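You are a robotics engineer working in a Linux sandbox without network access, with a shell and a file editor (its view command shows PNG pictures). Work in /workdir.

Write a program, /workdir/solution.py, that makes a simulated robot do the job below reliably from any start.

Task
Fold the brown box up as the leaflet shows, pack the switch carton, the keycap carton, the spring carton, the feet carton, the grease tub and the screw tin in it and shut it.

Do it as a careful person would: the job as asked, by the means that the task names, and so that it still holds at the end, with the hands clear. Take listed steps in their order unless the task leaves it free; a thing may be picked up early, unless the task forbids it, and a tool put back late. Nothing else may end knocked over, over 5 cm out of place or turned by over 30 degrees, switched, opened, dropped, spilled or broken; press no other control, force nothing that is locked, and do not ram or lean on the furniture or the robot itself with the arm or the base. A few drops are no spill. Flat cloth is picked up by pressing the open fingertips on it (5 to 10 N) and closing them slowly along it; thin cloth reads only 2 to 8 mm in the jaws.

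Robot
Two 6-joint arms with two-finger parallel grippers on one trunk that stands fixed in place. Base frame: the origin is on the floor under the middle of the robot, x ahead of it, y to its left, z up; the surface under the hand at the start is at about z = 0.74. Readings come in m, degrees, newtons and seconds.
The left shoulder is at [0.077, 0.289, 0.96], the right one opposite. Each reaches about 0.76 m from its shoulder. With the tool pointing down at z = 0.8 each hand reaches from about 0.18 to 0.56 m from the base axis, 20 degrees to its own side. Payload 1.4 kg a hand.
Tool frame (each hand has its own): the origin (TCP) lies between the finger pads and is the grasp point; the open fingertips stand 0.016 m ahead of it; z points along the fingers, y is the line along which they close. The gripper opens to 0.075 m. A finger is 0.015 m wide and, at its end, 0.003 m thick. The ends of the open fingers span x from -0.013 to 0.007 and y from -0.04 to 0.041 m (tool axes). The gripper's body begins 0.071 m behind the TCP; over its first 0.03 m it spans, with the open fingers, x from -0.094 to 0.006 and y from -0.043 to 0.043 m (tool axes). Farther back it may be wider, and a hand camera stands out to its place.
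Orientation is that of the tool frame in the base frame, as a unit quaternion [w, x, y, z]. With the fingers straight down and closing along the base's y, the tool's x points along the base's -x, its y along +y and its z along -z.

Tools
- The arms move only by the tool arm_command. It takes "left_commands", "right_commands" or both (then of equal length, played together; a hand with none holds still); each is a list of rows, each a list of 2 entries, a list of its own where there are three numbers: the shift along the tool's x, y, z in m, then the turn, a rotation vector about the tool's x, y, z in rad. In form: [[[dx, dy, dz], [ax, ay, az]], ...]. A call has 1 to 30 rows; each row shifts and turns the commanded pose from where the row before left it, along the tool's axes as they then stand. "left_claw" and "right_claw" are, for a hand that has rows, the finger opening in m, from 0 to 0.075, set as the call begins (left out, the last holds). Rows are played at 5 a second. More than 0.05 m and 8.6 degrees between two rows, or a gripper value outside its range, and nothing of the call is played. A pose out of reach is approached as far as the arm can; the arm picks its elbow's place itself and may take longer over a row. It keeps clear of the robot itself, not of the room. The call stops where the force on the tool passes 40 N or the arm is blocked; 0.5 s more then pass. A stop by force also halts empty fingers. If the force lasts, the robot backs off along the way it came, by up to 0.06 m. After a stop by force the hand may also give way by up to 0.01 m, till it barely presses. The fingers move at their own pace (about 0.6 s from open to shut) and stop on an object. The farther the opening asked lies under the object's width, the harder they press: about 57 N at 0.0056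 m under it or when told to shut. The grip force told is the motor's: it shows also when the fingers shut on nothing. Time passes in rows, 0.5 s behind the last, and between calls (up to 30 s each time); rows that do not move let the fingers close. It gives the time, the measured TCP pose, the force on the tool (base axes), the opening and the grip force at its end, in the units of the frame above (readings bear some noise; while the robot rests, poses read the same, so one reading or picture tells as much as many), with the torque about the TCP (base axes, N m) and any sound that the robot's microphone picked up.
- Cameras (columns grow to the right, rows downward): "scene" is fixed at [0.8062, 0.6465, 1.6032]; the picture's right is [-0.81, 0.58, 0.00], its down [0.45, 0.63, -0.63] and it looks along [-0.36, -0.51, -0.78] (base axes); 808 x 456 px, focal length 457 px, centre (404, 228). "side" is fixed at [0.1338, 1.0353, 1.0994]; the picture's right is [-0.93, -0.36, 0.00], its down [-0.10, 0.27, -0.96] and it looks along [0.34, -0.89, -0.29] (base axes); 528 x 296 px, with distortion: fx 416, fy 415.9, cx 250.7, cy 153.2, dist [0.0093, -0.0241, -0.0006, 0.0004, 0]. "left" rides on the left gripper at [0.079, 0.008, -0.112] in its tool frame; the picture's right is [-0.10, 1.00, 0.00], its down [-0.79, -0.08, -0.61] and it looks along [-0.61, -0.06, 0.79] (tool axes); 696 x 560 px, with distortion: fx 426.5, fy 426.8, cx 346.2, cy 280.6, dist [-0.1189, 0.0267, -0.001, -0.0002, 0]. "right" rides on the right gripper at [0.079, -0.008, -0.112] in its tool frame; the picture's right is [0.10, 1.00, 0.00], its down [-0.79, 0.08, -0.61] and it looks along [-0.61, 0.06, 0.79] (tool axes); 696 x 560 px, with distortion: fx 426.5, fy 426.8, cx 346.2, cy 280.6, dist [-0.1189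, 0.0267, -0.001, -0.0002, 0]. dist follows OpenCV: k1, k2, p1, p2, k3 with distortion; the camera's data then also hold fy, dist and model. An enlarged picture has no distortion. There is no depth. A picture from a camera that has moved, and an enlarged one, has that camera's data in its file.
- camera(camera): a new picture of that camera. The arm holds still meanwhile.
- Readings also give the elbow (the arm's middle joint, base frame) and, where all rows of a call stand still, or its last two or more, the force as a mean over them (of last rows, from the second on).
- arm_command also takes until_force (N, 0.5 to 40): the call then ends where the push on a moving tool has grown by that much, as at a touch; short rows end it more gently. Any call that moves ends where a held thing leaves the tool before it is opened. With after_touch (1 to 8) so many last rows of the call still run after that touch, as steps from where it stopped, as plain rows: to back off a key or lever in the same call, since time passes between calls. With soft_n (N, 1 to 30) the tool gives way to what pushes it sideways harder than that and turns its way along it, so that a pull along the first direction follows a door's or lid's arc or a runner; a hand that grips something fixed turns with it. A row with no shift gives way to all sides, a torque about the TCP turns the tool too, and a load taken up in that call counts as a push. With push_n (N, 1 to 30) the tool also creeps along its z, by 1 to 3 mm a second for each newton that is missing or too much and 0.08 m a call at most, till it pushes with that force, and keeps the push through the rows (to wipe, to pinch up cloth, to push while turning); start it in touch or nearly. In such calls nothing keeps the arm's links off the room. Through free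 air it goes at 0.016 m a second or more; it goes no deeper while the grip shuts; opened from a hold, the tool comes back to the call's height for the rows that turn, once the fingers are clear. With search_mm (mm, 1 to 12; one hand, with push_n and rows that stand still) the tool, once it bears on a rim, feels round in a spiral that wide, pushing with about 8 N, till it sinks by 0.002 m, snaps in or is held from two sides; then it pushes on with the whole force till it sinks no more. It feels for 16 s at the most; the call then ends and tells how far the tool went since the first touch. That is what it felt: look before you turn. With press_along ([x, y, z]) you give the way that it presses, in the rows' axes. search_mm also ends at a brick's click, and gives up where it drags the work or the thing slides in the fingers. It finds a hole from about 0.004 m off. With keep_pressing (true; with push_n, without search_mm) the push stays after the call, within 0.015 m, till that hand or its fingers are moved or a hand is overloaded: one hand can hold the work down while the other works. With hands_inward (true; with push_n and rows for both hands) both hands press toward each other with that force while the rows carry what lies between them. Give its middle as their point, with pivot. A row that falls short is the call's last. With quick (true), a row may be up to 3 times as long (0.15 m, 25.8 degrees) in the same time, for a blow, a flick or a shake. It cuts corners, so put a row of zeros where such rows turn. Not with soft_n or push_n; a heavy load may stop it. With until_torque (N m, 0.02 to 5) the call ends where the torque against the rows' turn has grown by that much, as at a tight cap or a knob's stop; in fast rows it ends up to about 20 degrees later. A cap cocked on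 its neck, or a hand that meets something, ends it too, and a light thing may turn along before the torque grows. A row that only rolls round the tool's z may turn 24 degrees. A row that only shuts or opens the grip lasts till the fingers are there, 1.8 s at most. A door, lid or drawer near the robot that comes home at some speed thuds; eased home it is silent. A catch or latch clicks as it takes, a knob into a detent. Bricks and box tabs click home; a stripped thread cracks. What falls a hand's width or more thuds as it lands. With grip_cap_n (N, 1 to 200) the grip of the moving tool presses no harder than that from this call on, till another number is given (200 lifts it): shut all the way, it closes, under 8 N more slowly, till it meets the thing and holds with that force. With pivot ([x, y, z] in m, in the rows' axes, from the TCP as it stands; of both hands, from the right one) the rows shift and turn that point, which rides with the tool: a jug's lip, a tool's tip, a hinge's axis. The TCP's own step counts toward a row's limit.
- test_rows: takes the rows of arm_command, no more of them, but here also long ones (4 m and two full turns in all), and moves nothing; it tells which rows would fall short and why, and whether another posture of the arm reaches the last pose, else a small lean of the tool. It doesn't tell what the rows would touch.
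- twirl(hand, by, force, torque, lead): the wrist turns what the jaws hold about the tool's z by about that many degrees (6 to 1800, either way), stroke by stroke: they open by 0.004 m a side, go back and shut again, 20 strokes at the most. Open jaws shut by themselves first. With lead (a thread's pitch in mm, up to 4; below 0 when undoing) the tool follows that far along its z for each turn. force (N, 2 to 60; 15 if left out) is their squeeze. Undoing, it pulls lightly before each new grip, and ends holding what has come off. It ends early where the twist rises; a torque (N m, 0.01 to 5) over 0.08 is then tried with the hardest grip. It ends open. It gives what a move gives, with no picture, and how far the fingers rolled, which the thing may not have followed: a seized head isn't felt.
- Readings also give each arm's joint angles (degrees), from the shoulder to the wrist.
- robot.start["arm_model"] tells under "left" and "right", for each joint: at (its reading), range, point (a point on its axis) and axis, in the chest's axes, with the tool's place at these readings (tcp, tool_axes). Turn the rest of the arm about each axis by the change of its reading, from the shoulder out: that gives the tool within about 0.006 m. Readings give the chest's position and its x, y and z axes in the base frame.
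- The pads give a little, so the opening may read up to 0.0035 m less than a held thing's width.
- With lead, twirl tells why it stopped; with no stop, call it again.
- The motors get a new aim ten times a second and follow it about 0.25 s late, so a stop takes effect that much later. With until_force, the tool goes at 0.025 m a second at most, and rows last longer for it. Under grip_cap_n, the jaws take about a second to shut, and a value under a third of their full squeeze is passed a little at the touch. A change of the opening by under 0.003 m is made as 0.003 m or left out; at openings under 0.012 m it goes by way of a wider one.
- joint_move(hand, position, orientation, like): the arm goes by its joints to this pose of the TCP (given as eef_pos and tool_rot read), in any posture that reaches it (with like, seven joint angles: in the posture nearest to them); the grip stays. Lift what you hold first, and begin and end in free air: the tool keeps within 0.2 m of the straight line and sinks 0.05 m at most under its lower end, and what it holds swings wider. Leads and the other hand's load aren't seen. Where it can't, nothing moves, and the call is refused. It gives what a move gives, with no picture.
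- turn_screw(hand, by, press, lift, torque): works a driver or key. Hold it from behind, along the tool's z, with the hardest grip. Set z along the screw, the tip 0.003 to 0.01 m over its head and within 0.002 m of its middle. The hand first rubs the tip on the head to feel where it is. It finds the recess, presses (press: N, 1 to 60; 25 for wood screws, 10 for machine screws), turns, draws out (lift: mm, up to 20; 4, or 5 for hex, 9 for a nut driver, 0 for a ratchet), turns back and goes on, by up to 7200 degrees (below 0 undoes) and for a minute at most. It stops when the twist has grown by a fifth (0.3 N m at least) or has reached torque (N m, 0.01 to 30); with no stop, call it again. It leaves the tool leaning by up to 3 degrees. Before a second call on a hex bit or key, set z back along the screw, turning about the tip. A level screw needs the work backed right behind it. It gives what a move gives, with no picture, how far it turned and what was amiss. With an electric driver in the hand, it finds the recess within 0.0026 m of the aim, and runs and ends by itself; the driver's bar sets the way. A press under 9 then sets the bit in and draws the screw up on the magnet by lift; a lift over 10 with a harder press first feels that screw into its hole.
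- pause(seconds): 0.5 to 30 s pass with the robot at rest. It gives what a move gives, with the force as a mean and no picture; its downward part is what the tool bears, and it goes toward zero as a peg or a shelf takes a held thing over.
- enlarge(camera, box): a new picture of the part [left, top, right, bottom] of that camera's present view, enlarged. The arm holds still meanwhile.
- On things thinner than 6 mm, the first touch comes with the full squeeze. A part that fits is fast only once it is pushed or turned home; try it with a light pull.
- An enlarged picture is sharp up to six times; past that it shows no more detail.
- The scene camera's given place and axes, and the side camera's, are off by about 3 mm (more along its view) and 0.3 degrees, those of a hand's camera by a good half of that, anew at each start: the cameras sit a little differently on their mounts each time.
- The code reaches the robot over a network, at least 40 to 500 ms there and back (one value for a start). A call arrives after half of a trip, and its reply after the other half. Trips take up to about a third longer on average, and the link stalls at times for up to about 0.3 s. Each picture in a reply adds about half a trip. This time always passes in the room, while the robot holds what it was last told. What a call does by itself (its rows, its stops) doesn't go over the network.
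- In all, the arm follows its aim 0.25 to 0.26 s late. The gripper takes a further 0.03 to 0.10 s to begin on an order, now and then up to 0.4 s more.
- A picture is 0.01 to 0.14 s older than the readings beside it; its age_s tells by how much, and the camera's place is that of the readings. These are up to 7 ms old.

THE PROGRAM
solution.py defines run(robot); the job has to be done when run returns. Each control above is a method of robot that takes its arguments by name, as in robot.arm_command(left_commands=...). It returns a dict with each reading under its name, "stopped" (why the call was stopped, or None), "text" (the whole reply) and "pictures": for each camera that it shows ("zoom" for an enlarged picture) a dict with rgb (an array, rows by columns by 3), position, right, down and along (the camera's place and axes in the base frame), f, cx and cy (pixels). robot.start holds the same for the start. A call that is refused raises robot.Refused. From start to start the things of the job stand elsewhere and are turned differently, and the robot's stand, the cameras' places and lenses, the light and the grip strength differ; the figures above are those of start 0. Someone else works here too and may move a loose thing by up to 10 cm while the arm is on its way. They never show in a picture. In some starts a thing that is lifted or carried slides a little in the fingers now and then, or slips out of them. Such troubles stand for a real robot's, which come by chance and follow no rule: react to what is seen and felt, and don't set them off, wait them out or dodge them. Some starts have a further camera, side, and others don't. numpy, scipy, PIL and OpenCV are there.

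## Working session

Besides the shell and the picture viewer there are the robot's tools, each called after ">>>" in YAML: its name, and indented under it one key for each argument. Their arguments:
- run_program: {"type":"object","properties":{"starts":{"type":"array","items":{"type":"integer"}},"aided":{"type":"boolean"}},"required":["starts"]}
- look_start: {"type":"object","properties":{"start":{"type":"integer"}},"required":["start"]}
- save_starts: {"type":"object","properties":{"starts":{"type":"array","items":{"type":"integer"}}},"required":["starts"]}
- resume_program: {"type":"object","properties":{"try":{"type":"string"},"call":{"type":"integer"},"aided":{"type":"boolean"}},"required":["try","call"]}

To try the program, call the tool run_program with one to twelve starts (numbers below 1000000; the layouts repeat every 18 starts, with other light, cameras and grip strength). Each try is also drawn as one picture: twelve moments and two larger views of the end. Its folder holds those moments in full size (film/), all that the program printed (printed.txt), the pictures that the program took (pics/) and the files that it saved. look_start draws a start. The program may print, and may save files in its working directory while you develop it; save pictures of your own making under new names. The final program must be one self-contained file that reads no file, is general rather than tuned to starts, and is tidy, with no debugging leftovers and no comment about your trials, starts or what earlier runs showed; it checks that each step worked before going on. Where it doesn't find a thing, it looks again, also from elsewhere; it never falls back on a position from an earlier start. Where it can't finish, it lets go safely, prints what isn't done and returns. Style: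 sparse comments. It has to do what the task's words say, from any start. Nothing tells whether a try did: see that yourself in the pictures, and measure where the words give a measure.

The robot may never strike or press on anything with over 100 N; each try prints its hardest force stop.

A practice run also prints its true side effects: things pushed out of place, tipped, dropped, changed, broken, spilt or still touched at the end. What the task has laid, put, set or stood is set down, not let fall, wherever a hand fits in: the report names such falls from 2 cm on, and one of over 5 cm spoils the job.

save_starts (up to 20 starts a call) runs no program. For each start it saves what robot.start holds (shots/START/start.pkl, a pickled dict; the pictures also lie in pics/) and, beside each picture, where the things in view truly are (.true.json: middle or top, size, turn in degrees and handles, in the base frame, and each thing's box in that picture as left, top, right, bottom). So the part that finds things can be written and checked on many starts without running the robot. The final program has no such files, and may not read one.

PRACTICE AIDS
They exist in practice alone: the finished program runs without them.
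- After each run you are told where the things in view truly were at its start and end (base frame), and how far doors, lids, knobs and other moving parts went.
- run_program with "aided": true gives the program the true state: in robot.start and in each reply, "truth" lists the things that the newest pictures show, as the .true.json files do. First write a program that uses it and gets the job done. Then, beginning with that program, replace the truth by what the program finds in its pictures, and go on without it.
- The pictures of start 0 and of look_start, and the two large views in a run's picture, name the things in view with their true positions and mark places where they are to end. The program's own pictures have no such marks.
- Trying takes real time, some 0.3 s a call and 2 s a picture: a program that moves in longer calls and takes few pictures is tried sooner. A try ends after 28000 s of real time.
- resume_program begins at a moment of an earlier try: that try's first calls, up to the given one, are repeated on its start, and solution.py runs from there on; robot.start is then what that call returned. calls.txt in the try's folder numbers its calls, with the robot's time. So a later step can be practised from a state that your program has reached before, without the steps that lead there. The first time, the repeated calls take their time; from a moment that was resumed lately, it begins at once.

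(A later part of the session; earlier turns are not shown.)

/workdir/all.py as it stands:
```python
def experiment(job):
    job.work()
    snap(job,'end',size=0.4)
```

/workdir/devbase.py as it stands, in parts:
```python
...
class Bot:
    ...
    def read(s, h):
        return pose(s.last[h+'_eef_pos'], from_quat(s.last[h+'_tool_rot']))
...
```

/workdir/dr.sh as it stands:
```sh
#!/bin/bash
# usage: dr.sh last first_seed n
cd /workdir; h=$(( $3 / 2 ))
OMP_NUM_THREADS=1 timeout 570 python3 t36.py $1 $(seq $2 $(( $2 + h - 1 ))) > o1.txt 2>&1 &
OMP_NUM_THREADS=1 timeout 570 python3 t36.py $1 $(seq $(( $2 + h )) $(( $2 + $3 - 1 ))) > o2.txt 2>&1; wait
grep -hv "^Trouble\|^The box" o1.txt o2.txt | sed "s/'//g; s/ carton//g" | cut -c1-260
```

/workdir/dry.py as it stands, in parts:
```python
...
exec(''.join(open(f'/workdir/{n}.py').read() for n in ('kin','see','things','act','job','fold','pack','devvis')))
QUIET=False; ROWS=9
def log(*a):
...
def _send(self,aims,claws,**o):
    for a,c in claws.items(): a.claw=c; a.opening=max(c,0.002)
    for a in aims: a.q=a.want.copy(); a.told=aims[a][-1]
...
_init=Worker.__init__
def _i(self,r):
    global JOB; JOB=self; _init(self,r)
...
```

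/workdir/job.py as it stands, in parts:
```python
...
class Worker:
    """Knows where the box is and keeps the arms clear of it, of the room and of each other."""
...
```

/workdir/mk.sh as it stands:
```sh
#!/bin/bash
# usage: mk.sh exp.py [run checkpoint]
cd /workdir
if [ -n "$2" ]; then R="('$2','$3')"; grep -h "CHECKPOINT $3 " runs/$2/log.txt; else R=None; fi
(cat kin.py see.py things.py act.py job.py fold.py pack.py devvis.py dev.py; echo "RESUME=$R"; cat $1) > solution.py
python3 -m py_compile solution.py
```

```bash
cd /workdir && export OMP_NUM_THREADS=1 && python3 - <<'E'
s=open('dry.py').read()
s=s.replace("a.claw=c; a.opening=max(c,0.002)","a.claw=c; a.opening=max(c,0.0085 if getattr(JOB[0].holds.get(a),'inset',0) else 0.002)")
s=s.replace("QUIET=False; ROWS=9","QUIET=False; ROWS=9; JOB=[None]\n_init=Worker.__init__\ndef _i(self,r): _init(self,r); JOB[0]=self\nWorker.__init__=_i")
open('dry.py','w').write(s)
E
timeout 500 ./dr.sh 13 0 2 2>&1 | tail -6
```

```text
                    ~~~~~^^^^^^^^
  File "/workdir/dry.py", line 5, in _i
    def _i(self,r): _init(self,r); JOB[0]=self
                    ~~~~~^^^^^^^^
  [Previous line repeated 994 more times]
RecursionError: maximum recursion depth exceeded
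```

```bash
cd /workdir && export OMP_NUM_THREADS=1 && sed -i 's/^_init=Worker.__init__/_winit=Worker.__init__/; s/def _i(self,r): _init(self,r)/def _i(self,r,_w=_winit): _w(self,r)/' dry.py && timeout 500 ./dr.sh 13 0 2 2>&1 | tail -6
```

```text
  File "/workdir/dry.py", line 23, in fresh
    job=Job(R); job.box=box
  File "/workdir/dry.py", line 88, in _i
    global JOB; JOB=self; _init(self,r)
                          ^^^^^
NameError: name _init is not defined. Did you mean: _winit?
```

```bash
cd /workdir && export OMP_NUM_THREADS=1 && python3 - <<'E'
s=open('dry.py').read()
s=s.replace("QUIET=False; ROWS=9; JOB=[None]\n_winit=Worker.__init__\ndef _i(self,r,_w=_winit): _w(self,r); JOB[0]=self\nWorker.__init__=_i","QUIET=False; ROWS=9")
s=s.replace("_winit=","_init=").replace("JOB[0].holds","JOB.holds")
open('dry.py','w').write(s)
E
timeout 500 ./dr.sh 13 0 2 2>&1 | tail -6
```

```text
0 ok 70 [] sw(37,38) ke(-55,35) sp(-7,38) fe(-57,-23) gr(47,-30) sc(-2,-27)
1 ok 71 [] sw(42,28) ke(-56,38) sp(-11,43) fe(-55,-24) gr(43,-29) sc(-3,-23)
```

```bash
cd /workdir && ./mk.sh all.py
```

```text
(no output)
```

>>> run_program:
  starts: [44,55,54,57,58,59,64,65,67,68,69,72]
  aided: true

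```text
start 44: the program ran to its end; ended at 1575 s after 837 calls; force stops 0; side effects: none; picture: runs/100_start44/film.png
truly, at the start (base frame, m): brown box middle [0.481, 0.199, 0.741], turned 18.0 degrees; switch carton middle [0.391, -0.085, 0.762], turned -86.0 degrees; brown box inside top [0.481, 0.2, 0.743], turned 18.0 degrees; keycap carton middle [0.492, -0.158, 0.763], turned -86.0 degrees; spring carton middle [0.581, -0.072, 0.761], turned -86.0 degrees; feet carton middle [0.397, -0.165, 0.761], turned -86.0 degrees; grease tub middle [0.486, -0.078, 0.762], turned -86.0 degrees; screw tin middle [0.586, -0.151, 0.761], turned -86.0 degrees; brown box left side middle [0.359, 0.159, 0.741], turned to 0.0 degrees (shut 90.0, open 0.0); brown box left front ear middle [0.393, 0.057, 0.741], turned to -0.0 degrees (shut 90.0, open 0.0); brown box left back ear middle [0.326, 0.261, 0.741], turned to 0.0 degrees (shut 90.0, open 0.0); brown box front wall middle [0.515, 0.096, 0.741], turned to -0.0 degrees (shut 90.0, open 0.0); brown box wall top middle [0.524, 0.067, 0.741], turned to -0.0 degrees (shut 90.0, open 0.0); brown box inner wall middle [0.533, 0.039, 0.741], turned to -0.0 degrees (shut 90.0, open 0.0); brown box back wall middle [0.448, 0.302, 0.741], turned to -0.0 degrees (shut 90.0, open 0.0); brown box left lid wing middle [0.303, 0.366, 0.741], turned to 0.0 degrees (shut 90.0, open 0.0)
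truly, at the end (base frame, m): brown box middle [0.383, 0.096, 0.741], turned -5.0 degrees; switch carton middle [0.428, 0.124, 0.753], turned -96.0 degrees; brown box inside top [0.383, 0.098, 0.743], turned -5.0 degrees; keycap carton middle [0.329, 0.14, 0.754], turned -94.0 degrees; spring carton middle [0.389, 0.127, 0.752], turned -95.0 degrees; feet carton middle [0.329, 0.076, 0.752], turned 175.0 degrees; grease tub middle [0.428, 0.064, 0.753], turned 4.0 degrees; screw tin middle [0.385, 0.071, 0.752], turned -133.0 degrees; brown box left back ear middle [0.318, 0.181, 0.768], turned to 89.7 degrees (shut 90.0, open 0.0); brown box back wall middle [0.391, 0.179, 0.768], turned to 87.6 degrees (shut 90.0, open 0.0); brown box wall top middle [0.376, 0.018, 0.795], turned to 87.0 degrees (shut 90.0, open 0.0); spare parts board middle [0.489, -0.118, 0.746], turned -86.0 degrees; brown box left front ear middle [0.304, 0.025, 0.768], turned to 89.6 degrees (shut 90.0, open 0.0); brown box front wall middle [0.376, 0.015, 0.768], turned to 89.5 degrees (shut 90.0, open 0.0); brown box lid flap middle [0.377, 0.026, 0.774], turned to 88.0 degrees (shut 90.0, open 0.0); brown box inner wall middle [0.376, 0.022, 0.769], turned to 92.3 degrees (shut 90.0, open 0.0)
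truly, parts that move: brown box left side turns from 90 (shut) to 0 (open) degrees: 0 at the start, 0 to 143.1 on the way, 89.1 at the end; brown box left front ear turns from 90 (shut) to 0 (open) degrees: -0 at the start, -14.8 to 151.7 on the way, 89.6 at the end; brown box left back ear turns from 90 (shut) to 0 (open) degrees: 0 at the start, -15 to 151.9 on the way, 89.7 at the end; brown box front wall turns from 90 (shut) to 0 (open) degrees: -0 at the start, -1.3 to 90.8 on the way, 89.5 at the end; brown box wall top turns from 90 (shut) to 0 (open) degrees: -0 at the start, -0.8 to 89.4 on the way, 87 at the end; brown box inner wall turns from 90 (shut) to 0 (open) degrees: -0 at the start, -0 to 115.2 on the way, 92.3 at the end; brown box back wall turns from 90 (shut) to 0 (open) degrees: -0 at the start, -2 to 90.5 on the way, 87.6 at the end; brown box left lid wing turns from 90 (shut) to 0 (open) degrees: 0 at the start, 0 to 149 on the way, 88.3 at the end
The box is folded, packed and shut.

start 55: the program ran to its end; ended at 1709 s after 885 calls; force stops 0; side effects: none; picture: runs/100_start55/film.png
truly, at the start (base frame, m): brown box middle [0.431, 0.214, 0.741], turned 27.0 degrees; switch carton middle [0.36, -0.087, 0.762], turned -93.0 degrees; brown box inside top [0.43, 0.215, 0.743], turned 27.0 degrees; keycap carton middle [0.452, -0.171, 0.763], turned -93.0 degrees; spring carton middle [0.55, -0.095, 0.761], turned -93.0 degrees; feet carton middle [0.357, -0.166, 0.761], turned -93.0 degrees; grease tub middle [0.455, -0.091, 0.762], turned -93.0 degrees; screw tin middle [0.547, -0.175, 0.761], turned -93.0 degrees; brown box left side middle [0.317, 0.156, 0.741], turned to 0.0 degrees (shut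 90.0, open 0.0); brown box left front ear middle [0.365, 0.06, 0.741], turned to -0.0 degrees (shut 90.0, open 0.0); spare parts board middle [0.453, -0.131, 0.746], turned -93.0 degrees; brown box left back ear middle [0.268, 0.252, 0.741], turned to 0.0 degrees (shut 90.0, open 0.0); brown box front wall middle [0.48, 0.117, 0.741], turned to -0.0 degrees (shut 90.0, open 0.0); brown box wall top middle [0.493, 0.091, 0.741], turned to -0.0 degrees (shut 90.0, open 0.0); brown box inner wall middle [0.507, 0.064, 0.741], turned to -0.0 degrees (shut 90.0, open 0.0); brown box back wall middle [0.382, 0.31, 0.741], turned to -0.0 degrees (shut 90.0, open 0.0)
truly, at the end (base frame, m): brown box middle [0.384, 0.107, 0.741], turned -4.0 degrees; switch carton middle [0.433, 0.143, 0.753], turned -94.0 degrees; brown box inside top [0.384, 0.109, 0.743], turned -4.0 degrees; keycap carton middle [0.327, 0.148, 0.754], turned -94.0 degrees; spring carton middle [0.383, 0.152, 0.752], turned -93.0 degrees; feet carton middle [0.331, 0.087, 0.752], turned 175.0 degrees; grease tub middle [0.426, 0.075, 0.753], turned -10.0 degrees; screw tin middle [0.381, 0.084, 0.752], turned -171.0 degrees; spare parts board middle [0.453, -0.131, 0.746], turned -93.0 degrees; brown box wall top middle [0.379, 0.029, 0.795], turned to 86.2 degrees (shut 90.0, open 0.0); brown box left front ear middle [0.307, 0.033, 0.768], turned to 89.6 degrees (shut 90.0, open 0.0); brown box front wall middle [0.379, 0.025, 0.768], turned to 89.5 degrees (shut 90.0, open 0.0); brown box inner wall middle [0.379, 0.032, 0.769], turned to 93.0 degrees (shut 90.0, open 0.0); brown box lid flap middle [0.379, 0.037, 0.77], turned to 86.5 degrees (shut 90.0, open 0.0); brown box right front ear middle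 [0.451, 0.024, 0.768], turned to 89.6 degrees (shut 90.0, open 0.0); brown box lid middle [0.384, 0.114, 0.793], turned to 93.3 degrees (shut 90.0, open 0.0)
truly, parts that move: brown box left side turns from 90 (shut) to 0 (open) degrees: 0 at the start, 0 to 144.3 on the way, 89.1 at the end; brown box left front ear turns from 90 (shut) to 0 (open) degrees: -0 at the start, -18.6 to 151.2 on the way, 89.6 at the end; brown box left back ear turns from 90 (shut) to 0 (open) degrees: 0 at the start, -18.9 to 152.1 on the way, 89.9 at the end; brown box front wall turns from 90 (shut) to 0 (open) degrees: -0 at the start, -0.6 to 90.7 on the way, 89.5 at the end; brown box wall top turns from 90 (shut) to 0 (open) degrees: -0 at the start, -0.2 to 96.3 on the way, 86.2 at the end; brown box inner wall turns from 90 (shut) to 0 (open) degrees: -0 at the start, -0.2 to 112.9 on the way, 93 at the end; brown box back wall turns from 90 (shut) to 0 (open) degrees: -0 at the start, -1.4 to 90.5 on the way, 87.7 at the end; brown box lid turns from 90 (shut) to 0 (open) degrees: -0 at the start, -0.6 to 93.5 on the way, 93.3 at the end
Trouble raising the sides: a move was stopped: stopped in row 8 (left hand): the held thing left the tool; the commanded pose is now the measured one.
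Trouble raising the sides: a move was stopped: stopped in row 6 (left hand): the held thing left the tool; the commanded pose is now the measured one.
The box is folded, packed and shut.

start 54: the program ran to its end; ended at 1836 s after 891 calls; force stops 0; side effects: none; picture: runs/100_start54/film.png
truly, at the start (base frame, m): brown box middle [0.454, 0.197, 0.741], turned -13.0 degrees; switch carton middle [0.376, -0.094, 0.762], turned -89.0 degrees; brown box inside top [0.455, 0.199, 0.743], turned -13.0 degrees; keycap carton middle [0.473, -0.173, 0.763], turned -89.0 degrees; spring carton middle [0.566, -0.091, 0.761], turned -89.0 degrees; feet carton middle [0.378, -0.174, 0.761], turned -89.0 degrees; grease tub middle [0.471, -0.093, 0.762], turned -89.0 degrees; screw tin middle [0.568, -0.171, 0.761], turned -89.0 degrees; spare parts board middle [0.472, -0.133, 0.746], turned -89.0 degrees; brown box left front ear middle [0.306, 0.12, 0.741], turned to -0.0 degrees (shut 90.0, open 0.0); brown box inner wall middle [0.418, 0.034, 0.741], turned to -0.0 degrees (shut 90.0, open 0.0); brown box left side middle [0.329, 0.225, 0.741], turned to 0.0 degrees (shut 90.0, open 0.0); brown box wall top middle [0.424, 0.062, 0.741], turned to -0.0 degrees (shut 90.0, open 0.0); brown box front wall middle [0.431, 0.091, 0.741], turned to -0.0 degrees (shut 90.0, open 0.0); brown box right front ear middle [0.556, 0.064, 0.741], turned to -0.0 degrees (shut 90.0, open 0.0); brown box left back ear middle [0.353, 0.33, 0.741], turned to 0.0 degrees (shut 90.0, open 0.0)
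truly, at the end (base frame, m): brown box middle [0.385, 0.096, 0.741], turned -6.0 degrees; switch carton middle [0.433, 0.13, 0.753], turned -94.0 degrees; brown box inside top [0.386, 0.098, 0.743], turned -6.0 degrees; keycap carton middle [0.328, 0.141, 0.754], turned -96.0 degrees; spring carton middle [0.379, 0.14, 0.752], turned -6.0 degrees; feet carton middle [0.33, 0.078, 0.752], turned 175.0 degrees; grease tub middle [0.427, 0.064, 0.753], turned -3.0 degrees; screw tin middle [0.38, 0.075, 0.752], turned -105.0 degrees; spare parts board middle [0.472, -0.133, 0.746], turned -89.0 degrees; brown box wall top middle [0.378, 0.018, 0.795], turned to 86.1 degrees (shut 90.0, open 0.0); brown box left front ear middle [0.306, 0.025, 0.768], turned to 89.6 degrees (shut 90.0, open 0.0); brown box front wall middle [0.378, 0.015, 0.768], turned to 89.5 degrees (shut 90.0, open 0.0); brown box lid flap middle [0.379, 0.026, 0.776], turned to 88.5 degrees (shut 90.0, open 0.0); brown box inner wall middle [0.378, 0.022, 0.769], turned to 93.1 degrees (shut 90.0, open 0.0); brown box right front ear middle [0.45, 0.011, 0.768], turned to 89.6 degrees (shut 90.0, open 0.0); brown box lid middle [0.386, 0.103, 0.796], turned to 91.0 degrees (shut 90.0, open 0.0)
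truly, parts that move: brown box left front ear turns from 90 (shut) to 0 (open) degrees: -0 at the start, -26.1 to 151.1 on the way, 89.6 at the end; brown box inner wall turns from 90 (shut) to 0 (open) degrees: -0 at the start, -0.5 to 111.2 on the way, 93.1 at the end; brown box left side turns from 90 (shut) to 0 (open) degrees: 0 at the start, 0 to 147 on the way, 89.1 at the end; brown box wall top turns from 90 (shut) to 0 (open) degrees: -0 at the start, -0.2 to 97.4 on the way, 86.1 at the end; brown box front wall turns from 90 (shut) to 0 (open) degrees: -0 at the start, -1 to 90.5 on the way, 89.5 at the end; brown box right front ear turns from 90 (shut) to 0 (open) degrees: -0 at the start, -27.8 to 151.9 on the way, 89.6 at the end; brown box left back ear turns from 90 (shut) to 0 (open) degrees: 0 at the start, -26.4 to 151.4 on the way, 89.5 at the end; brown box left lid wing turns from 90 (shut) to 0 (open) degrees: 0 at the start, 0 to 156.1 on the way, 93.2 at the end
Trouble shutting the box: no hand gets at the foot of the box.
The box is folded, packed and shut.

start 57: the program ran to its end; ended at 1774 s after 850 calls; force stops 0; side effects: none; picture: runs/100_start57/film.png
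truly, at the start (base frame, m): brown box middle [0.459, 0.234, 0.741], turned -11.0 degrees; switch carton middle [0.357, -0.086, 0.762], turned -91.0 degrees; brown box inside top [0.46, 0.236, 0.743], turned -11.0 degrees; keycap carton middle [0.45, -0.168, 0.763], turned -91.0 degrees; spring carton middle [0.547, -0.089, 0.761], turned -91.0 degrees; feet carton middle [0.355, -0.166, 0.761], turned -91.0 degrees; grease tub middle [0.452, -0.088, 0.762], turned -91.0 degrees; screw tin middle [0.545, -0.169, 0.761], turned -91.0 degrees; brown box left front ear middle [0.314, 0.152, 0.741], turned to -0.0 degrees (shut 90.0, open 0.0); brown box wall top middle [0.434, 0.098, 0.741], turned to -0.0 degrees (shut 90.0, open 0.0); brown box inner wall middle [0.429, 0.069, 0.741], turned to -0.0 degrees (shut 90.0, open 0.0); brown box front wall middle [0.439, 0.128, 0.741], turned to -0.0 degrees (shut 90.0, open 0.0); brown box left side middle [0.333, 0.258, 0.741], turned to 0.0 degrees (shut 90.0, open 0.0); spare parts board middle [0.451, -0.128, 0.746], turned -91.0 degrees; brown box right front ear middle [0.565, 0.105, 0.741], turned to -0.0 degrees (shut 90.0, open 0.0); brown box left back ear middle [0.353, 0.363, 0.741], turned to 0.0 degrees (shut 90.0, open 0.0)
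truly, at the end (base frame, m): brown box middle [0.391, 0.102, 0.741], turned -6.0 degrees; switch carton middle [0.435, 0.131, 0.753], turned -96.0 degrees; brown box inside top [0.392, 0.104, 0.743], turned -6.0 degrees; keycap carton middle [0.337, 0.151, 0.754], turned -96.0 degrees; spring carton middle [0.388, 0.15, 0.752], turned -95.0 degrees; feet carton middle [0.339, 0.083, 0.752], turned 175.0 degrees; grease tub middle [0.435, 0.069, 0.753], turned -6.0 degrees; screw tin middle [0.392, 0.079, 0.752], turned -170.0 degrees; spare parts board middle [0.451, -0.128, 0.746], turned -91.0 degrees; brown box wall top middle [0.384, 0.024, 0.795], turned to 87.5 degrees (shut 90.0, open 0.0); brown box left front ear middle [0.312, 0.031, 0.768], turned to 89.6 degrees (shut 90.0, open 0.0); brown box front wall middle [0.384, 0.021, 0.768], turned to 89.5 degrees (shut 90.0, open 0.0); brown box inner wall middle [0.384, 0.028, 0.769], turned to 91.7 degrees (shut 90.0, open 0.0); brown box lid flap middle [0.385, 0.032, 0.773], turned to 87.7 degrees (shut 90.0, open 0.0); brown box right front ear middle [0.456, 0.017, 0.768], turned to 89.6 degrees (shut 90.0, open 0.0); brown box left back ear middle [0.327, 0.187, 0.768], turned to 89.7 degrees (shut 90.0, open 0.0)
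truly, parts that move: brown box left front ear turns from 90 (shut) to 0 (open) degrees: -0 at the start, -19.6 to 151.2 on the way, 89.6 at the end; brown box wall top turns from 90 (shut) to 0 (open) degrees: -0 at the start, -0.2 to 98.6 on the way, 87.5 at the end; brown box inner wall turns from 90 (shut) to 0 (open) degrees: -0 at the start, -0 to 113.2 on the way, 91.7 at the end; brown box front wall turns from 90 (shut) to 0 (open) degrees: -0 at the start, -0.9 to 90.8 on the way, 89.5 at the end; brown box left side turns from 90 (shut) to 0 (open) degrees: 0 at the start, 0 to 144.7 on the way, 89.1 at the end; brown box right front ear turns from 90 (shut) to 0 (open) degrees: -0 at the start, -31.4 to 152.4 on the way, 89.6 at the end; brown box left back ear turns from 90 (shut) to 0 (open) degrees: 0 at the start, -19.9 to 151.7 on the way, 89.7 at the end; brown box left lid wing turns from 90 (shut) to 0 (open) degrees: 0 at the start, 0 to 149.1 on the way, 88.1 at the end
The box is folded, packed and shut.

start 58: the program ran to its end; ended at 1573 s after 842 calls; force stops 0; side effects: none; picture: runs/100_start58/film.png
truly, at the start (base frame, m): brown box middle [0.457, 0.197, 0.741], turned -11.0 degrees; switch carton middle [0.389, -0.084, 0.762], turned -93.0 degrees; brown box inside top [0.457, 0.199, 0.743], turned -11.0 degrees; keycap carton middle [0.479, -0.169, 0.763], turned -93.0 degrees; spring carton middle [0.579, -0.095, 0.761], turned -93.0 degrees; feet carton middle [0.384, -0.164, 0.761], turned -93.0 degrees; grease tub middle [0.484, -0.089, 0.762], turned -93.0 degrees; screw tin middle [0.574, -0.175, 0.761], turned -93.0 degrees; brown box left front ear middle [0.311, 0.115, 0.741], turned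 to -0.0 degrees (shut 90.0, open 0.0); brown box left side middle [0.331, 0.221, 0.741], turned to 0.0 degrees (shut 90.0, open 0.0); brown box front wall middle [0.437, 0.091, 0.741], turned to -0.0 degrees (shut 90.0, open 0.0); brown box wall top middle [0.431, 0.061, 0.741], turned to -0.0 degrees (shut 90.0, open 0.0); brown box inner wall middle [0.426, 0.032, 0.741], turned to -0.0 degrees (shut 90.0, open 0.0); brown box left back ear middle [0.351, 0.326, 0.741], turned to 0.0 degrees (shut 90.0, open 0.0); brown box right front ear middle [0.563, 0.068, 0.741], turned to -0.0 degrees (shut 90.0, open 0.0); brown box back wall middle [0.477, 0.303, 0.741], turned to -0.0 degrees (shut 90.0, open 0.0)
truly, at the end (base frame, m): brown box middle [0.372, 0.111, 0.741], turned -3.0 degrees; switch carton middle [0.413, 0.139, 0.753], turned -93.0 degrees; brown box inside top [0.372, 0.113, 0.743], turned -3.0 degrees; keycap carton middle [0.315, 0.152, 0.754], turned -93.0 degrees; spring carton middle [0.364, 0.152, 0.752], turned -94.0 degrees; feet carton middle [0.317, 0.089, 0.752], turned 177.0 degrees; grease tub middle [0.415, 0.08, 0.753], turned -9.0 degrees; screw tin middle [0.369, 0.088, 0.752], turned -173.0 degrees; brown box left lid wing middle [0.275, 0.12, 0.776], turned to 88.2 degrees (shut 90.0, open 0.0); brown box left side middle [0.27, 0.117, 0.768], turned to 89.6 degrees (shut 90.0, open 0.0); brown box left back ear middle [0.304, 0.193, 0.768], turned to 89.7 degrees (shut 90.0, open 0.0); brown box lid middle [0.372, 0.118, 0.796], turned to 91.2 degrees (shut 90.0, open 0.0); brown box left front ear middle [0.295, 0.037, 0.768], turned to 89.6 degrees (shut 90.0, open 0.0); brown box back wall middle [0.377, 0.194, 0.768],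 turned to 87.5 degrees (shut 90.0, open 0.0); brown box wall top middle [0.367, 0.033, 0.795], turned to 87.1 degrees (shut 90.0, open 0.0); brown box lid flap middle [0.368, 0.041, 0.776], turned to 88.4 degrees (shut 90.0, open 0.0)
truly, parts that move: brown box left front ear turns from 90 (shut) to 0 (open) degrees: -0 at the start, -18 to 151.3 on the way, 89.6 at the end; brown box left side turns from 90 (shut) to 0 (open) degrees: 0 at the start, 0 to 144.1 on the way, 89.6 at the end; brown box front wall turns from 90 (shut) to 0 (open) degrees: -0 at the start, -3.3 to 90.5 on the way, 89.5 at the end; brown box wall top turns from 90 (shut) to 0 (open) degrees: -0 at the start, -0.2 to 97.5 on the way, 87.1 at the end; brown box inner wall turns from 90 (shut) to 0 (open) degrees: -0 at the start, -0 to 111.3 on the way, 92.1 at the end; brown box left back ear turns from 90 (shut) to 0 (open) degrees: 0 at the start, -18.3 to 151.7 on the way, 89.7 at the end; brown box right front ear turns from 90 (shut) to 0 (open) degrees: -0 at the start, -29 to 149.7 on the way, 89.6 at the end; brown box back wall turns from 90 (shut) to 0 (open) degrees: -0 at the start, -0.8 to 90.5 on the way, 87.5 at the end
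The box is folded, packed and shut.

start 59: the program ran to its end; ended at 1560 s after 836 calls; force stops 0; side effects: none; picture: runs/100_start59/film.png
truly, at the start (base frame, m): brown box middle [0.419, 0.167, 0.741], turned 6.0 degrees; switch carton middle [0.38, -0.085, 0.762], turned -90.0 degrees; brown box inside top [0.419, 0.168, 0.743], turned 6.0 degrees; keycap carton middle [0.475, -0.165, 0.763], turned -90.0 degrees; spring carton middle [0.57, -0.085, 0.761], turned -90.0 degrees; feet carton middle [0.38, -0.165, 0.761], turned -90.0 degrees; grease tub middle [0.475, -0.085, 0.762], turned -90.0 degrees; screw tin middle [0.57, -0.165, 0.761], turned -90.0 degrees; brown box left side middle [0.291, 0.153, 0.741], turned to -0.0 degrees (shut 90.0, open 0.0); brown box back wall middle [0.407, 0.274, 0.741], turned to -0.0 degrees (shut 90.0, open 0.0); brown box left back ear middle [0.28, 0.26, 0.741], turned to 0.0 degrees (shut 90.0, open 0.0); brown box front wall middle [0.431, 0.059, 0.741], turned to -0.0 degrees (shut 90.0, open 0.0); brown box left front ear middle [0.303, 0.046, 0.741], turned to -0.0 degrees (shut 90.0, open 0.0); brown box wall top middle [0.434, 0.029, 0.741], turned to -0.0 degrees (shut 90.0, open 0.0); brown box right side middle [0.546, 0.18, 0.741], turned to 0.0 degrees (shut 90.0, open 0.0); brown box inner wall middle [0.437, 0.0, 0.741], turned to -0.0 degrees (shut 90.0, open 0.0)
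truly, at the end (base frame, m): brown box middle [0.399, 0.102, 0.741], turned -5.0 degrees; switch carton middle [0.448, 0.135, 0.753], turned -94.0 degrees; brown box inside top [0.4, 0.104, 0.743], turned -5.0 degrees; keycap carton middle [0.343, 0.146, 0.754], turned -94.0 degrees; spring carton middle [0.399, 0.133, 0.752], turned -94.0 degrees; feet carton middle [0.343, 0.084, 0.752], turned 175.0 degrees; grease tub middle [0.444, 0.069, 0.753], turned -4.0 degrees; screw tin middle [0.398, 0.08, 0.752], turned -169.0 degrees; brown box left back ear middle [0.334, 0.186, 0.768], turned to 89.7 degrees (shut 90.0, open 0.0); spare parts board middle [0.475, -0.125, 0.746], turned -90.0 degrees; brown box back wall middle [0.406, 0.185, 0.768], turned to 87.6 degrees (shut 90.0, open 0.0); brown box wall top middle [0.393, 0.024, 0.795], turned to 86.9 degrees (shut 90.0, open 0.0); brown box left front ear middle [0.321, 0.03, 0.768], turned to 89.6 degrees (shut 90.0, open 0.0); brown box front wall middle [0.393, 0.021, 0.768], turned to 89.5 degrees (shut 90.0, open 0.0); brown box lid flap middle [0.394, 0.032, 0.774], turned to 88.0 degrees (shut 90.0, open 0.0); brown box inner wall middle [0.393, 0.028, 0.769], turned to 92.3 degrees (shut 90.0, open 0.0)
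truly, parts that move: brown box left side turns from 90 (shut) to 0 (open) degrees: -0 at the start, -0 to 146.6 on the way, 89.6 at the end; brown box back wall turns from 90 (shut) to 0 (open) degrees: -0 at the start, -1.1 to 90.5 on the way, 87.6 at the end; brown box left back ear turns from 90 (shut) to 0 (open) degrees: 0 at the start, -25.3 to 151.7 on the way, 89.7 at the end; brown box front wall turns from 90 (shut) to 0 (open) degrees: -0 at the start, -2.4 to 90.6 on the way, 89.5 at the end; brown box left front ear turns from 90 (shut) to 0 (open) degrees: -0 at the start, -25 to 151.7 on the way, 89.6 at the end; brown box wall top turns from 90 (shut) to 0 (open) degrees: -0 at the start, -0.2 to 97.8 on the way, 86.9 at the end; brown box right side turns from 90 (shut) to 0 (open) degrees: 0 at the start, -0.2 to 148.8 on the way, 89.6 at the end; brown box inner wall turns from 90 (shut) to 0 (open) degrees: -0 at the start, -0 to 108.5 on the way, 92.3 at the end
The box is folded, packed and shut.

start 64: the program ran to its end; ended at 1605 s after 828 calls; force stops 0; side effects: none; picture: runs/100_start64/film.png
truly, at the start (base frame, m): brown box middle [0.475, 0.222, 0.741], turned 22.0 degrees; switch carton middle [0.387, -0.063, 0.762], turned -102.0 degrees; brown box inside top [0.475, 0.223, 0.743], turned 22.0 degrees; keycap carton middle [0.464, -0.161, 0.763], turned -102.0 degrees; spring carton middle [0.573, -0.101, 0.761], turned -102.0 degrees; feet carton middle [0.371, -0.142, 0.761], turned -102.0 degrees; grease tub middle [0.48, -0.082, 0.762], turned -102.0 degrees; screw tin middle [0.557, -0.18, 0.761], turned -102.0 degrees; brown box left side middle [0.357, 0.173, 0.741], turned to 0.0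 degrees (shut 90.0, open 0.0); brown box left front ear middle [0.398, 0.074, 0.741], turned to -0.0 degrees (shut 90.0, open 0.0); brown box left back ear middle [0.316, 0.273, 0.741], turned to 0.0 degrees (shut 90.0, open 0.0); brown box front wall middle [0.517, 0.122, 0.741], turned to -0.0 degrees (shut 90.0, open 0.0); brown box wall top middle [0.528, 0.094, 0.741], turned to -0.0 degrees (shut 90.0, open 0.0); brown box back wall middle [0.434, 0.322, 0.741], turned to -0.0 degrees (shut 90.0, open 0.0); brown box inner wall middle [0.539, 0.067, 0.741], turned to -0.0 degrees (shut 90.0, open 0.0); brown box left lid wing middle [0.285, 0.376, 0.741], turned to 0.0 degrees (shut 90.0, open 0.0)
truly, at the end (base frame, m): brown box middle [0.402, 0.114, 0.741], turned -4.0 degrees; switch carton middle [0.452, 0.148, 0.753], turned -94.0 degrees; brown box inside top [0.403, 0.115, 0.743], turned -4.0 degrees; keycap carton middle [0.348, 0.157, 0.754], turned -94.0 degrees; spring carton middle [0.406, 0.16, 0.752], turned -95.0 degrees; feet carton middle [0.35, 0.093, 0.752], turned 176.0 degrees; grease tub middle [0.451, 0.09, 0.753], turned -15.0 degrees; screw tin middle [0.406, 0.09, 0.752], turned -180.0 degrees; brown box left back ear middle [0.336, 0.197, 0.768], turned to 89.6 degrees (shut 90.0, open 0.0); spare parts board middle [0.472, -0.122, 0.746], turned -102.0 degrees; brown box back wall middle [0.409, 0.196, 0.768], turned to 87.6 degrees (shut 90.0, open 0.0); brown box wall top middle [0.396, 0.035, 0.795], turned to 87.9 degrees (shut 90.0, open 0.0); brown box left front ear middle [0.324, 0.041, 0.768], turned to 89.6 degrees (shut 90.0, open 0.0); brown box front wall middle [0.396, 0.032, 0.768], turned to 89.5 degrees (shut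 90.0, open 0.0); brown box left lid wing middle [0.305, 0.125, 0.775], turned to 88.1 degrees (shut 90.0, open 0.0); brown box inner wall middle [0.397, 0.039, 0.769], turned to 91.3 degrees (shut 90.0, open 0.0)
truly, parts that move: brown box left side turns from 90 (shut) to 0 (open) degrees: 0 at the start, 0 to 143.1 on the way, 89.6 at the end; brown box left front ear turns from 90 (shut) to 0 (open) degrees: -0 at the start, -14.6 to 151.6 on the way, 89.6 at the end; brown box left back ear turns from 90 (shut) to 0 (open) degrees: 0 at the start, -14.8 to 151.3 on the way, 89.6 at the end; brown box front wall turns from 90 (shut) to 0 (open) degrees: -0 at the start, -2.7 to 90.6 on the way, 89.5 at the end; brown box wall top turns from 90 (shut) to 0 (open) degrees: -0 at the start, -0.2 to 98.6 on the way, 87.9 at the end; brown box back wall turns from 90 (shut) to 0 (open) degrees: -0 at the start, -1.8 to 90.5 on the way, 87.6 at the end; brown box inner wall turns from 90 (shut) to 0 (open) degrees: -0 at the start, -0.3 to 111.5 on the way, 91.3 at the end; brown box left lid wing turns from 90 (shut) to 0 (open) degrees: 0 at the start, 0 to 149 on the way, 88.1 at the end
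The box is folded, packed and shut.

start 65: the program ran to its end; ended at 1835 s after 880 calls; force stops 0; side effects: none; picture: runs/100_start65/film.png
truly, at the start (base frame, m): brown box middle [0.414, 0.134, 0.741], turned 6.0 degrees; switch carton middle [0.352, -0.121, 0.762], turned -85.0 degrees; brown box inside top [0.414, 0.136, 0.743], turned 6.0 degrees; keycap carton middle [0.454, -0.192, 0.763], turned -85.0 degrees; spring carton middle [0.542, -0.104, 0.761], turned -85.0 degrees; feet carton middle [0.359, -0.201, 0.761], turned -85.0 degrees; grease tub middle [0.447, -0.113, 0.762], turned -85.0 degrees; screw tin middle [0.549, -0.184, 0.761], turned -85.0 degrees; brown box left front ear middle [0.297, 0.014, 0.741], turned to -0.0 degrees (shut 90.0, open 0.0); brown box left side middle [0.286, 0.121, 0.741], turned to -0.0 degrees (shut 90.0, open 0.0); spare parts board middle [0.45, -0.153, 0.746], turned -85.0 degrees; brown box front wall middle [0.425, 0.026, 0.741], turned to -0.0 degrees (shut 90.0, open 0.0); brown box wall top middle [0.427, -0.004, 0.741], turned to -0.0 degrees (shut 90.0, open 0.0); brown box left back ear middle [0.276, 0.228, 0.741], turned to 0.0 degrees (shut 90.0, open 0.0); brown box inner wall middle [0.43, -0.033, 0.741], turned to -0.0 degrees (shut 90.0, open 0.0); brown box back wall middle [0.403, 0.242, 0.741], turned to -0.0 degrees (shut 90.0, open 0.0)
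truly, at the end (base frame, m): brown box middle [0.394, 0.11, 0.741], turned -3.0 degrees; switch carton middle [0.442, 0.145, 0.753], turned -93.0 degrees; brown box inside top [0.394, 0.112, 0.743], turned -3.0 degrees; keycap carton middle [0.334, 0.148, 0.754], turned -94.0 degrees; spring carton middle [0.386, 0.154, 0.752], turned -93.0 degrees; feet carton middle [0.338, 0.082, 0.752], turned 177.0 degrees; grease tub middle [0.436, 0.079, 0.753], turned 3.0 degrees; screw tin middle [0.39, 0.085, 0.752], turned -178.0 degrees; spare parts board middle [0.451, -0.152, 0.746], turned -85.0 degrees; brown box wall top middle [0.389, 0.032, 0.795], turned to 86.8 degrees (shut 90.0, open 0.0); brown box left front ear middle [0.317, 0.036, 0.768], turned to 89.6 degrees (shut 90.0, open 0.0); brown box front wall middle [0.389, 0.029, 0.768], turned to 89.5 degrees (shut 90.0, open 0.0); brown box inner wall middle [0.39, 0.036, 0.769], turned to 92.4 degrees (shut 90.0, open 0.0); brown box lid flap middle [0.39, 0.04, 0.773], turned to 87.5 degrees (shut 90.0, open 0.0); brown box right front ear middle [0.462, 0.028, 0.768], turned to 89.6 degrees (shut 90.0, open 0.0); brown box lid middle [0.394, 0.117, 0.795], turned to 92.2 degrees (shut 90.0, open 0.0)
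truly, parts that move: brown box left front ear turns from 90 (shut) to 0 (open) degrees: -0 at the start, -26.2 to 152.1 on the way, 89.6 at the end; brown box left side turns from 90 (shut) to 0 (open) degrees: -0 at the start, -0 to 147.1 on the way, 89.1 at the end; brown box front wall turns from 90 (shut) to 0 (open) degrees: -0 at the start, -1.2 to 90.5 on the way, 89.5 at the end; brown box wall top turns from 90 (shut) to 0 (open) degrees: -0 at the start, -0.3 to 98.6 on the way, 86.8 at the end; brown box left back ear turns from 90 (shut) to 0 (open) degrees: 0 at the start, -26.6 to 151.7 on the way, 90.7 at the end; brown box inner wall turns from 90 (shut) to 0 (open) degrees: -0 at the start, -0 to 112.3 on the way, 92.4 at the end; brown box back wall turns from 90 (shut) to 0 (open) degrees: -0 at the start, -0.7 to 90.5 on the way, 87.6 at the end; brown box left lid wing turns from 90 (shut) to 0 (open) degrees: 0 at the start, 0 to 149.9 on the way, 88.3 at the end
Trouble packing the spring carton: the spring carton was missed.
The box is folded, packed and shut.

start 67: the program ran to its end; ended at 1923 s after 892 calls; force stops 0; side effects: none; picture: runs/100_start67/film.png
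truly, at the start (base frame, m): brown box middle [0.488, 0.189, 0.741], turned 4.0 degrees; switch carton middle [0.353, -0.103, 0.762], turned -83.0 degrees; brown box inside top [0.488, 0.191, 0.743], turned 4.0 degrees; keycap carton middle [0.457, -0.171, 0.763], turned -83.0 degrees; spring carton middle [0.541, -0.08, 0.761], turned -83.0 degrees; feet carton middle [0.363, -0.183, 0.761], turned -83.0 degrees; grease tub middle [0.447, -0.091, 0.762], turned -83.0 degrees; screw tin middle [0.551, -0.159, 0.761], turned -83.0 degrees; brown box left front ear middle [0.368, 0.073, 0.741], turned to -0.0 degrees (shut 90.0, open 0.0); brown box left side middle [0.36, 0.18, 0.741], turned to 0.0 degrees (shut 90.0, open 0.0); brown box front wall middle [0.496, 0.081, 0.741], turned to -0.0 degrees (shut 90.0, open 0.0); brown box left back ear middle [0.353, 0.287, 0.741], turned to 0.0 degrees (shut 90.0, open 0.0); brown box wall top middle [0.498, 0.051, 0.741], turned to -0.0 degrees (shut 90.0, open 0.0); brown box inner wall middle [0.5, 0.022, 0.741], turned to -0.0 degrees (shut 90.0, open 0.0); brown box back wall middle [0.481, 0.297, 0.741], turned to -0.0 degrees (shut 90.0, open 0.0); spare parts board middle [0.452, -0.131, 0.746], turned -83.0 degrees
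truly, at the end (base frame, m): brown box middle [0.382, 0.104, 0.741], turned -4.0 degrees; switch carton middle [0.423, 0.135, 0.753], turned -95.0 degrees; brown box inside top [0.382, 0.106, 0.743], turned -4.0 degrees; keycap carton middle [0.325, 0.149, 0.754], turned -91.0 degrees; spring carton middle [0.375, 0.151, 0.752], turned -93.0 degrees; feet carton middle [0.327, 0.084, 0.752], turned 178.0 degrees; grease tub middle [0.427, 0.074, 0.753], turned 4.0 degrees; screw tin middle [0.381, 0.081, 0.752], turned -161.0 degrees; spare parts board middle [0.452, -0.131, 0.746], turned -83.0 degrees; brown box wall top middle [0.377, 0.026, 0.795], turned to 86.5 degrees (shut 90.0, open 0.0); brown box left front ear middle [0.305, 0.03, 0.768], turned to 89.6 degrees (shut 90.0, open 0.0); brown box front wall middle [0.377, 0.022, 0.768], turned to 89.5 degrees (shut 90.0, open 0.0); brown box lid flap middle [0.377, 0.034, 0.776], turned to 88.4 degrees (shut 90.0, open 0.0); brown box inner wall middle [0.377, 0.029, 0.769], turned to 92.7 degrees (shut 90.0, open 0.0); brown box right front ear middle [0.449, 0.021, 0.768], turned to 89.6 degrees (shut 90.0, open 0.0); brown box lid middle [0.382, 0.111, 0.796], turned to 91.1 degrees (shut 90.0, open 0.0)
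truly, parts that move: brown box left front ear turns from 90 (shut) to 0 (open) degrees: -0 at the start, -19.2 to 152 on the way, 89.6 at the end; brown box left side turns from 90 (shut) to 0 (open) degrees: 0 at the start, 0 to 144.5 on the way, 89.1 at the end; brown box front wall turns from 90 (shut) to 0 (open) degrees: -0 at the start, -1.7 to 90.6 on the way, 89.5 at the end; brown box left back ear turns from 90 (shut) to 0 (open) degrees: 0 at the start, -19.4 to 151.2 on the way, 89.7 at the end; brown box wall top turns from 90 (shut) to 0 (open) degrees: -0 at the start, -0.2 to 93.8 on the way, 86.5 at the end; brown box inner wall turns from 90 (shut) to 0 (open) degrees: -0 at the start, -0 to 111.6 on the way, 92.7 at the end; brown box back wall turns from 90 (shut) to 0 (open) degrees: -0 at the start, -0.9 to 90.6 on the way, 87.5 at the end; brown box left lid wing turns from 90 (shut) to 0 (open) degrees: 0 at the start, 0 to 147.4 on the way, 87.9 at the end
Trouble packing the switch carton: the switch carton was missed.
The box is folded, packed and shut.

start 68: the program ran to its end; ended at 1557 s after 848 calls; force stops 0; side effects: none; picture: runs/100_start68/film.png
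truly, at the start (base frame, m): brown box middle [0.44, 0.212, 0.741], turned -27.0 degrees; switch carton middle [0.357, -0.118, 0.762], turned -78.0 degrees; brown box inside top [0.44, 0.213, 0.743], turned -27.0 degrees; keycap carton middle [0.466, -0.177, 0.763], turned -78.0 degrees; spring carton middle [0.543, -0.079, 0.761], turned -78.0 degrees; feet carton middle [0.373, -0.196, 0.761], turned -78.0 degrees; grease tub middle [0.45, -0.098, 0.762], turned -78.0 degrees; screw tin middle [0.559, -0.157, 0.761], turned -78.0 degrees; brown box front wall middle [0.39, 0.115, 0.741], turned to -0.0 degrees (shut 90.0, open 0.0); brown box left front ear middle [0.277, 0.174, 0.741], turned to -0.0 degrees (shut 90.0, open 0.0); brown box wall top middle [0.377, 0.088, 0.741], turned to -0.0 degrees (shut 90.0, open 0.0); brown box left side middle [0.325, 0.27, 0.741], turned to 0.0 degrees (shut 90.0, open 0.0); brown box inner wall middle [0.364, 0.062, 0.741], turned to -0.0 degrees (shut 90.0, open 0.0); brown box right front ear middle [0.505, 0.058, 0.741], turned to -0.0 degrees (shut 90.0, open 0.0); brown box back wall middle [0.489, 0.308, 0.741], turned to -0.0 degrees (shut 90.0, open 0.0); brown box left back ear middle [0.374, 0.365, 0.741], turned to 0.0 degrees (shut 90.0, open 0.0)
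truly, at the end (base frame, m): brown box middle [0.386, 0.102, 0.741], turned -4.0 degrees; switch carton middle [0.432, 0.135, 0.753], turned -92.0 degrees; brown box inside top [0.386, 0.103, 0.743], turned -4.0 degrees; keycap carton middle [0.328, 0.145, 0.754], turned -94.0 degrees; spring carton middle [0.381, 0.14, 0.752], turned -95.0 degrees; feet carton middle [0.329, 0.081, 0.752], turned -3.0 degrees; grease tub middle [0.428, 0.071, 0.753], turned 8.0 degrees; screw tin middle [0.38, 0.076, 0.752], turned -157.0 degrees; brown box left back ear middle [0.319, 0.185, 0.768], turned to 89.7 degrees (shut 90.0, open 0.0); spare parts board middle [0.458, -0.138, 0.746], turned -78.0 degrees; brown box back wall middle [0.392, 0.184, 0.768], turned to 87.6 degrees (shut 90.0, open 0.0); brown box wall top middle [0.38, 0.023, 0.795], turned to 87.4 degrees (shut 90.0, open 0.0); brown box left front ear middle [0.308, 0.029, 0.768], turned to 89.6 degrees (shut 90.0, open 0.0); brown box front wall middle [0.38, 0.02, 0.768], turned to 89.5 degrees (shut 90.0, open 0.0); brown box lid flap middle [0.38, 0.032, 0.774], turned to 88.0 degrees (shut 90.0, open 0.0); brown box inner wall middle [0.38, 0.027, 0.769], turned to 91.8 degrees (shut 90.0, open 0.0)
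truly, parts that move: brown box front wall turns from 90 (shut) to 0 (open) degrees: -0 at the start, -1.5 to 90.5 on the way, 89.5 at the end; brown box left front ear turns from 90 (shut) to 0 (open) degrees: -0 at the start, -18.9 to 151.6 on the way, 89.6 at the end; brown box wall top turns from 90 (shut) to 0 (open) degrees: -0 at the start, -0.2 to 97.2 on the way, 87.4 at the end; brown box left side turns from 90 (shut) to 0 (open) degrees: 0 at the start, 0 to 144.4 on the way, 89.1 at the end; brown box inner wall turns from 90 (shut) to 0 (open) degrees: -0 at the start, -0 to 113 on the way, 91.8 at the end; brown box right front ear turns from 90 (shut) to 0 (open) degrees: -0 at the start, -31.4 to 151.5 on the way, 89.6 at the end; brown box back wall turns from 90 (shut) to 0 (open) degrees: -0 at the start, -1.2 to 90.5 on the way, 87.6 at the end; brown box left back ear turns from 90 (shut) to 0 (open) degrees: 0 at the start, -19.2 to 150.4 on the way, 89.7 at the end
The box is folded, packed and shut.

start 69: the program ran to its end; ended at 1659 s after 895 calls; force stops 0; side effects: none; picture: runs/100_start69/film.png
truly, at the start (base frame, m): brown box middle [0.432, 0.218, 0.741], turned -20.0 degrees; switch carton middle [0.406, -0.084, 0.762], turned -95.0 degrees; brown box inside top [0.433, 0.219, 0.743], turned -20.0 degrees; keycap carton middle [0.493, -0.172, 0.763], turned -95.0 degrees; spring carton middle [0.595, -0.101, 0.761], turned -95.0 degrees; feet carton middle [0.399, -0.163, 0.761], turned -95.0 degrees; grease tub middle [0.5, -0.092, 0.762], turned -95.0 degrees; screw tin middle [0.588, -0.18, 0.761], turned -95.0 degrees; brown box wall top middle [0.385, 0.088, 0.741], turned to -0.0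 degrees (shut 90.0, open 0.0); brown box inner wall middle [0.375, 0.06, 0.741], turned to -0.0 degrees (shut 90.0, open 0.0); brown box left front ear middle [0.275, 0.16, 0.741], turned to -0.0 degrees (shut 90.0, open 0.0); brown box front wall middle [0.395, 0.116, 0.741], turned to -0.0 degrees (shut 90.0, open 0.0); brown box left side middle [0.312, 0.262, 0.741], turned to 0.0 degrees (shut 90.0, open 0.0); brown box right front ear middle [0.516, 0.073, 0.741], turned to -0.0 degrees (shut 90.0, open 0.0); brown box right side middle [0.553, 0.174, 0.741], turned to 0.0 degrees (shut 90.0, open 0.0); brown box left back ear middle [0.348, 0.363, 0.741], turned to 0.0 degrees (shut 90.0, open 0.0)
truly, at the end (base frame, m): brown box middle [0.385, 0.106, 0.741], turned -4.0 degrees; switch carton middle [0.43, 0.139, 0.753], turned -93.0 degrees; brown box inside top [0.385, 0.107, 0.743], turned -4.0 degrees; keycap carton middle [0.328, 0.146, 0.754], turned -95.0 degrees; spring carton middle [0.386, 0.135, 0.752], turned -93.0 degrees; feet carton middle [0.33, 0.085, 0.752], turned 176.0 degrees; grease tub middle [0.427, 0.075, 0.753], turned -9.0 degrees; screw tin middle [0.382, 0.082, 0.752], turned -127.0 degrees; brown box wall top middle [0.38, 0.027, 0.795], turned to 88.3 degrees (shut 90.0, open 0.0); spare parts board middle [0.497, -0.132, 0.746], turned -95.0 degrees; brown box left front ear middle [0.308, 0.032, 0.768], turned to 89.6 degrees (shut 90.0, open 0.0); brown box front wall middle [0.38, 0.024, 0.768], turned to 89.5 degrees (shut 90.0, open 0.0); brown box lid flap middle [0.381, 0.036, 0.778], turned to 89.0 degrees (shut 90.0, open 0.0); brown box inner wall middle [0.38, 0.031, 0.769], turned to 90.9 degrees (shut 90.0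, open 0.0); brown box right front ear middle [0.452, 0.023, 0.768], turned to 89.6 degrees (shut 90.0, open 0.0); brown box lid middle [0.386, 0.113, 0.797], turned to 90.5 degrees (shut 90.0, open 0.0)
truly, parts that move: brown box wall top turns from 90 (shut) to 0 (open) degrees: -0 at the start, -0.2 to 98.7 on the way, 88.3 at the end; brown box inner wall turns from 90 (shut) to 0 (open) degrees: -0 at the start, -0 to 114.5 on the way, 90.9 at the end; brown box left front ear turns from 90 (shut) to 0 (open) degrees: -0 at the start, -17.3 to 151.9 on the way, 89.6 at the end; brown box front wall turns from 90 (shut) to 0 (open) degrees: -0 at the start, -2 to 90.6 on the way, 89.5 at the end; brown box left side turns from 90 (shut) to 0 (open) degrees: 0 at the start, 0 to 143.8 on the way, 89.2 at the end; brown box right front ear turns from 90 (shut) to 0 (open) degrees: -0 at the start, -28.3 to 153.1 on the way, 89.6 at the end; brown box right side turns from 90 (shut) to 0 (open) degrees: 0 at the start, 0 to 148.3 on the way, 89.2 at the end; brown box left back ear turns from 90 (shut) to 0 (open) degrees: 0 at the start, -17.6 to 151.3 on the way, 90.9 at the end
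Trouble packing the keycap carton: a move was stopped: stopped in row 11 (right hand): the held thing left the tool; the commanded pose is now the measured one.
The box is folded, packed and shut.

start 72: the program ran to its end; ended at 1713 s after 901 calls; force stops 0; side effects: none; picture: runs/100_start72/film.png
truly, at the start (base frame, m): brown box middle [0.454, 0.197, 0.741], turned -13.0 degrees; switch carton middle [0.376, -0.094, 0.762], turned -89.0 degrees; brown box inside top [0.455, 0.199, 0.743], turned -13.0 degrees; keycap carton middle [0.473, -0.173, 0.763], turned -89.0 degrees; spring carton middle [0.566, -0.091, 0.761], turned -89.0 degrees; feet carton middle [0.378, -0.174, 0.761], turned -89.0 degrees; grease tub middle [0.471, -0.093, 0.762], turned -89.0 degrees; screw tin middle [0.568, -0.171, 0.761], turned -89.0 degrees; brown box left front ear middle [0.306, 0.12, 0.741], turned to -0.0 degrees (shut 90.0, open 0.0); brown box wall top middle [0.424, 0.062, 0.741], turned to -0.0 degrees (shut 90.0, open 0.0); brown box front wall middle [0.431, 0.091, 0.741], turned to -0.0 degrees (shut 90.0, open 0.0); brown box inner wall middle [0.418, 0.034, 0.741], turned to -0.0 degrees (shut 90.0, open 0.0); brown box left side middle [0.329, 0.225, 0.741], turned to 0.0 degrees (shut 90.0, open 0.0); brown box left back ear middle [0.353, 0.33, 0.741], turned to 0.0 degrees (shut 90.0, open 0.0); brown box right front ear middle [0.556, 0.064, 0.741], turned to -0.0 degrees (shut 90.0, open 0.0); brown box back wall middle [0.478, 0.303, 0.741], turned to -0.0 degrees (shut 90.0, open 0.0)
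truly, at the end (base frame, m): brown box middle [0.384, 0.096, 0.741], turned -5.0 degrees; switch carton middle [0.425, 0.122, 0.753], turned -97.0 degrees; brown box inside top [0.384, 0.098, 0.743], turned -5.0 degrees; keycap carton middle [0.327, 0.141, 0.754], turned -96.0 degrees; spring carton middle [0.378, 0.133, 0.752], turned -97.0 degrees; feet carton middle [0.323, 0.076, 0.752], turned -6.0 degrees; grease tub middle [0.426, 0.062, 0.753], turned -3.0 degrees; screw tin middle [0.378, 0.07, 0.752], turned -153.0 degrees; spare parts board middle [0.472, -0.133, 0.746], turned -89.0 degrees; brown box wall top middle [0.376, 0.018, 0.795], turned to 88.7 degrees (shut 90.0, open 0.0); brown box left front ear middle [0.304, 0.025, 0.768], turned to 89.6 degrees (shut 90.0, open 0.0); brown box front wall middle [0.376, 0.014, 0.768], turned to 89.5 degrees (shut 90.0, open 0.0); brown box inner wall middle [0.376, 0.021, 0.769], turned to 90.5 degrees (shut 90.0, open 0.0); brown box lid flap middle [0.377, 0.026, 0.772], turned to 87.3 degrees (shut 90.0, open 0.0); brown box right front ear middle [0.448, 0.011, 0.768], turned to 89.6 degrees (shut 90.0, open 0.0); brown box lid middle [0.384, 0.103, 0.794], turned to 92.4 degrees (shut 90.0, open 0.0)
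truly, parts that move: brown box left front ear turns from 90 (shut) to 0 (open) degrees: -0 at the start, -27.2 to 151.8 on the way, 89.6 at the end; brown box wall top turns from 90 (shut) to 0 (open) degrees: -0 at the start, -0.2 to 97 on the way, 88.7 at the end; brown box front wall turns from 90 (shut) to 0 (open) degrees: -0 at the start, -1.3 to 91 on the way, 89.5 at the end; brown box inner wall turns from 90 (shut) to 0 (open) degrees: -0 at the start, -0.2 to 106.8 on the way, 90.5 at the end; brown box left side turns from 90 (shut) to 0 (open) degrees: 0 at the start, 0 to 147.4 on the way, 89.2 at the end; brown box left back ear turns from 90 (shut) to 0 (open) degrees: 0 at the start, -27.5 to 150.8 on the way, 89.7 at the end; brown box right front ear turns from 90 (shut) to 0 (open) degrees: -0 at the start, -28.9 to 152.1 on the way, 89.6 at the end; brown box back wall turns from 90 (shut) to 0 (open) degrees: -0 at the start, -1 to 90.5 on the way, 87.6 at the end
Trouble folding the ears in: the left hand has no hold on the far back ear panel.
The box is folded, packed and shut.
```

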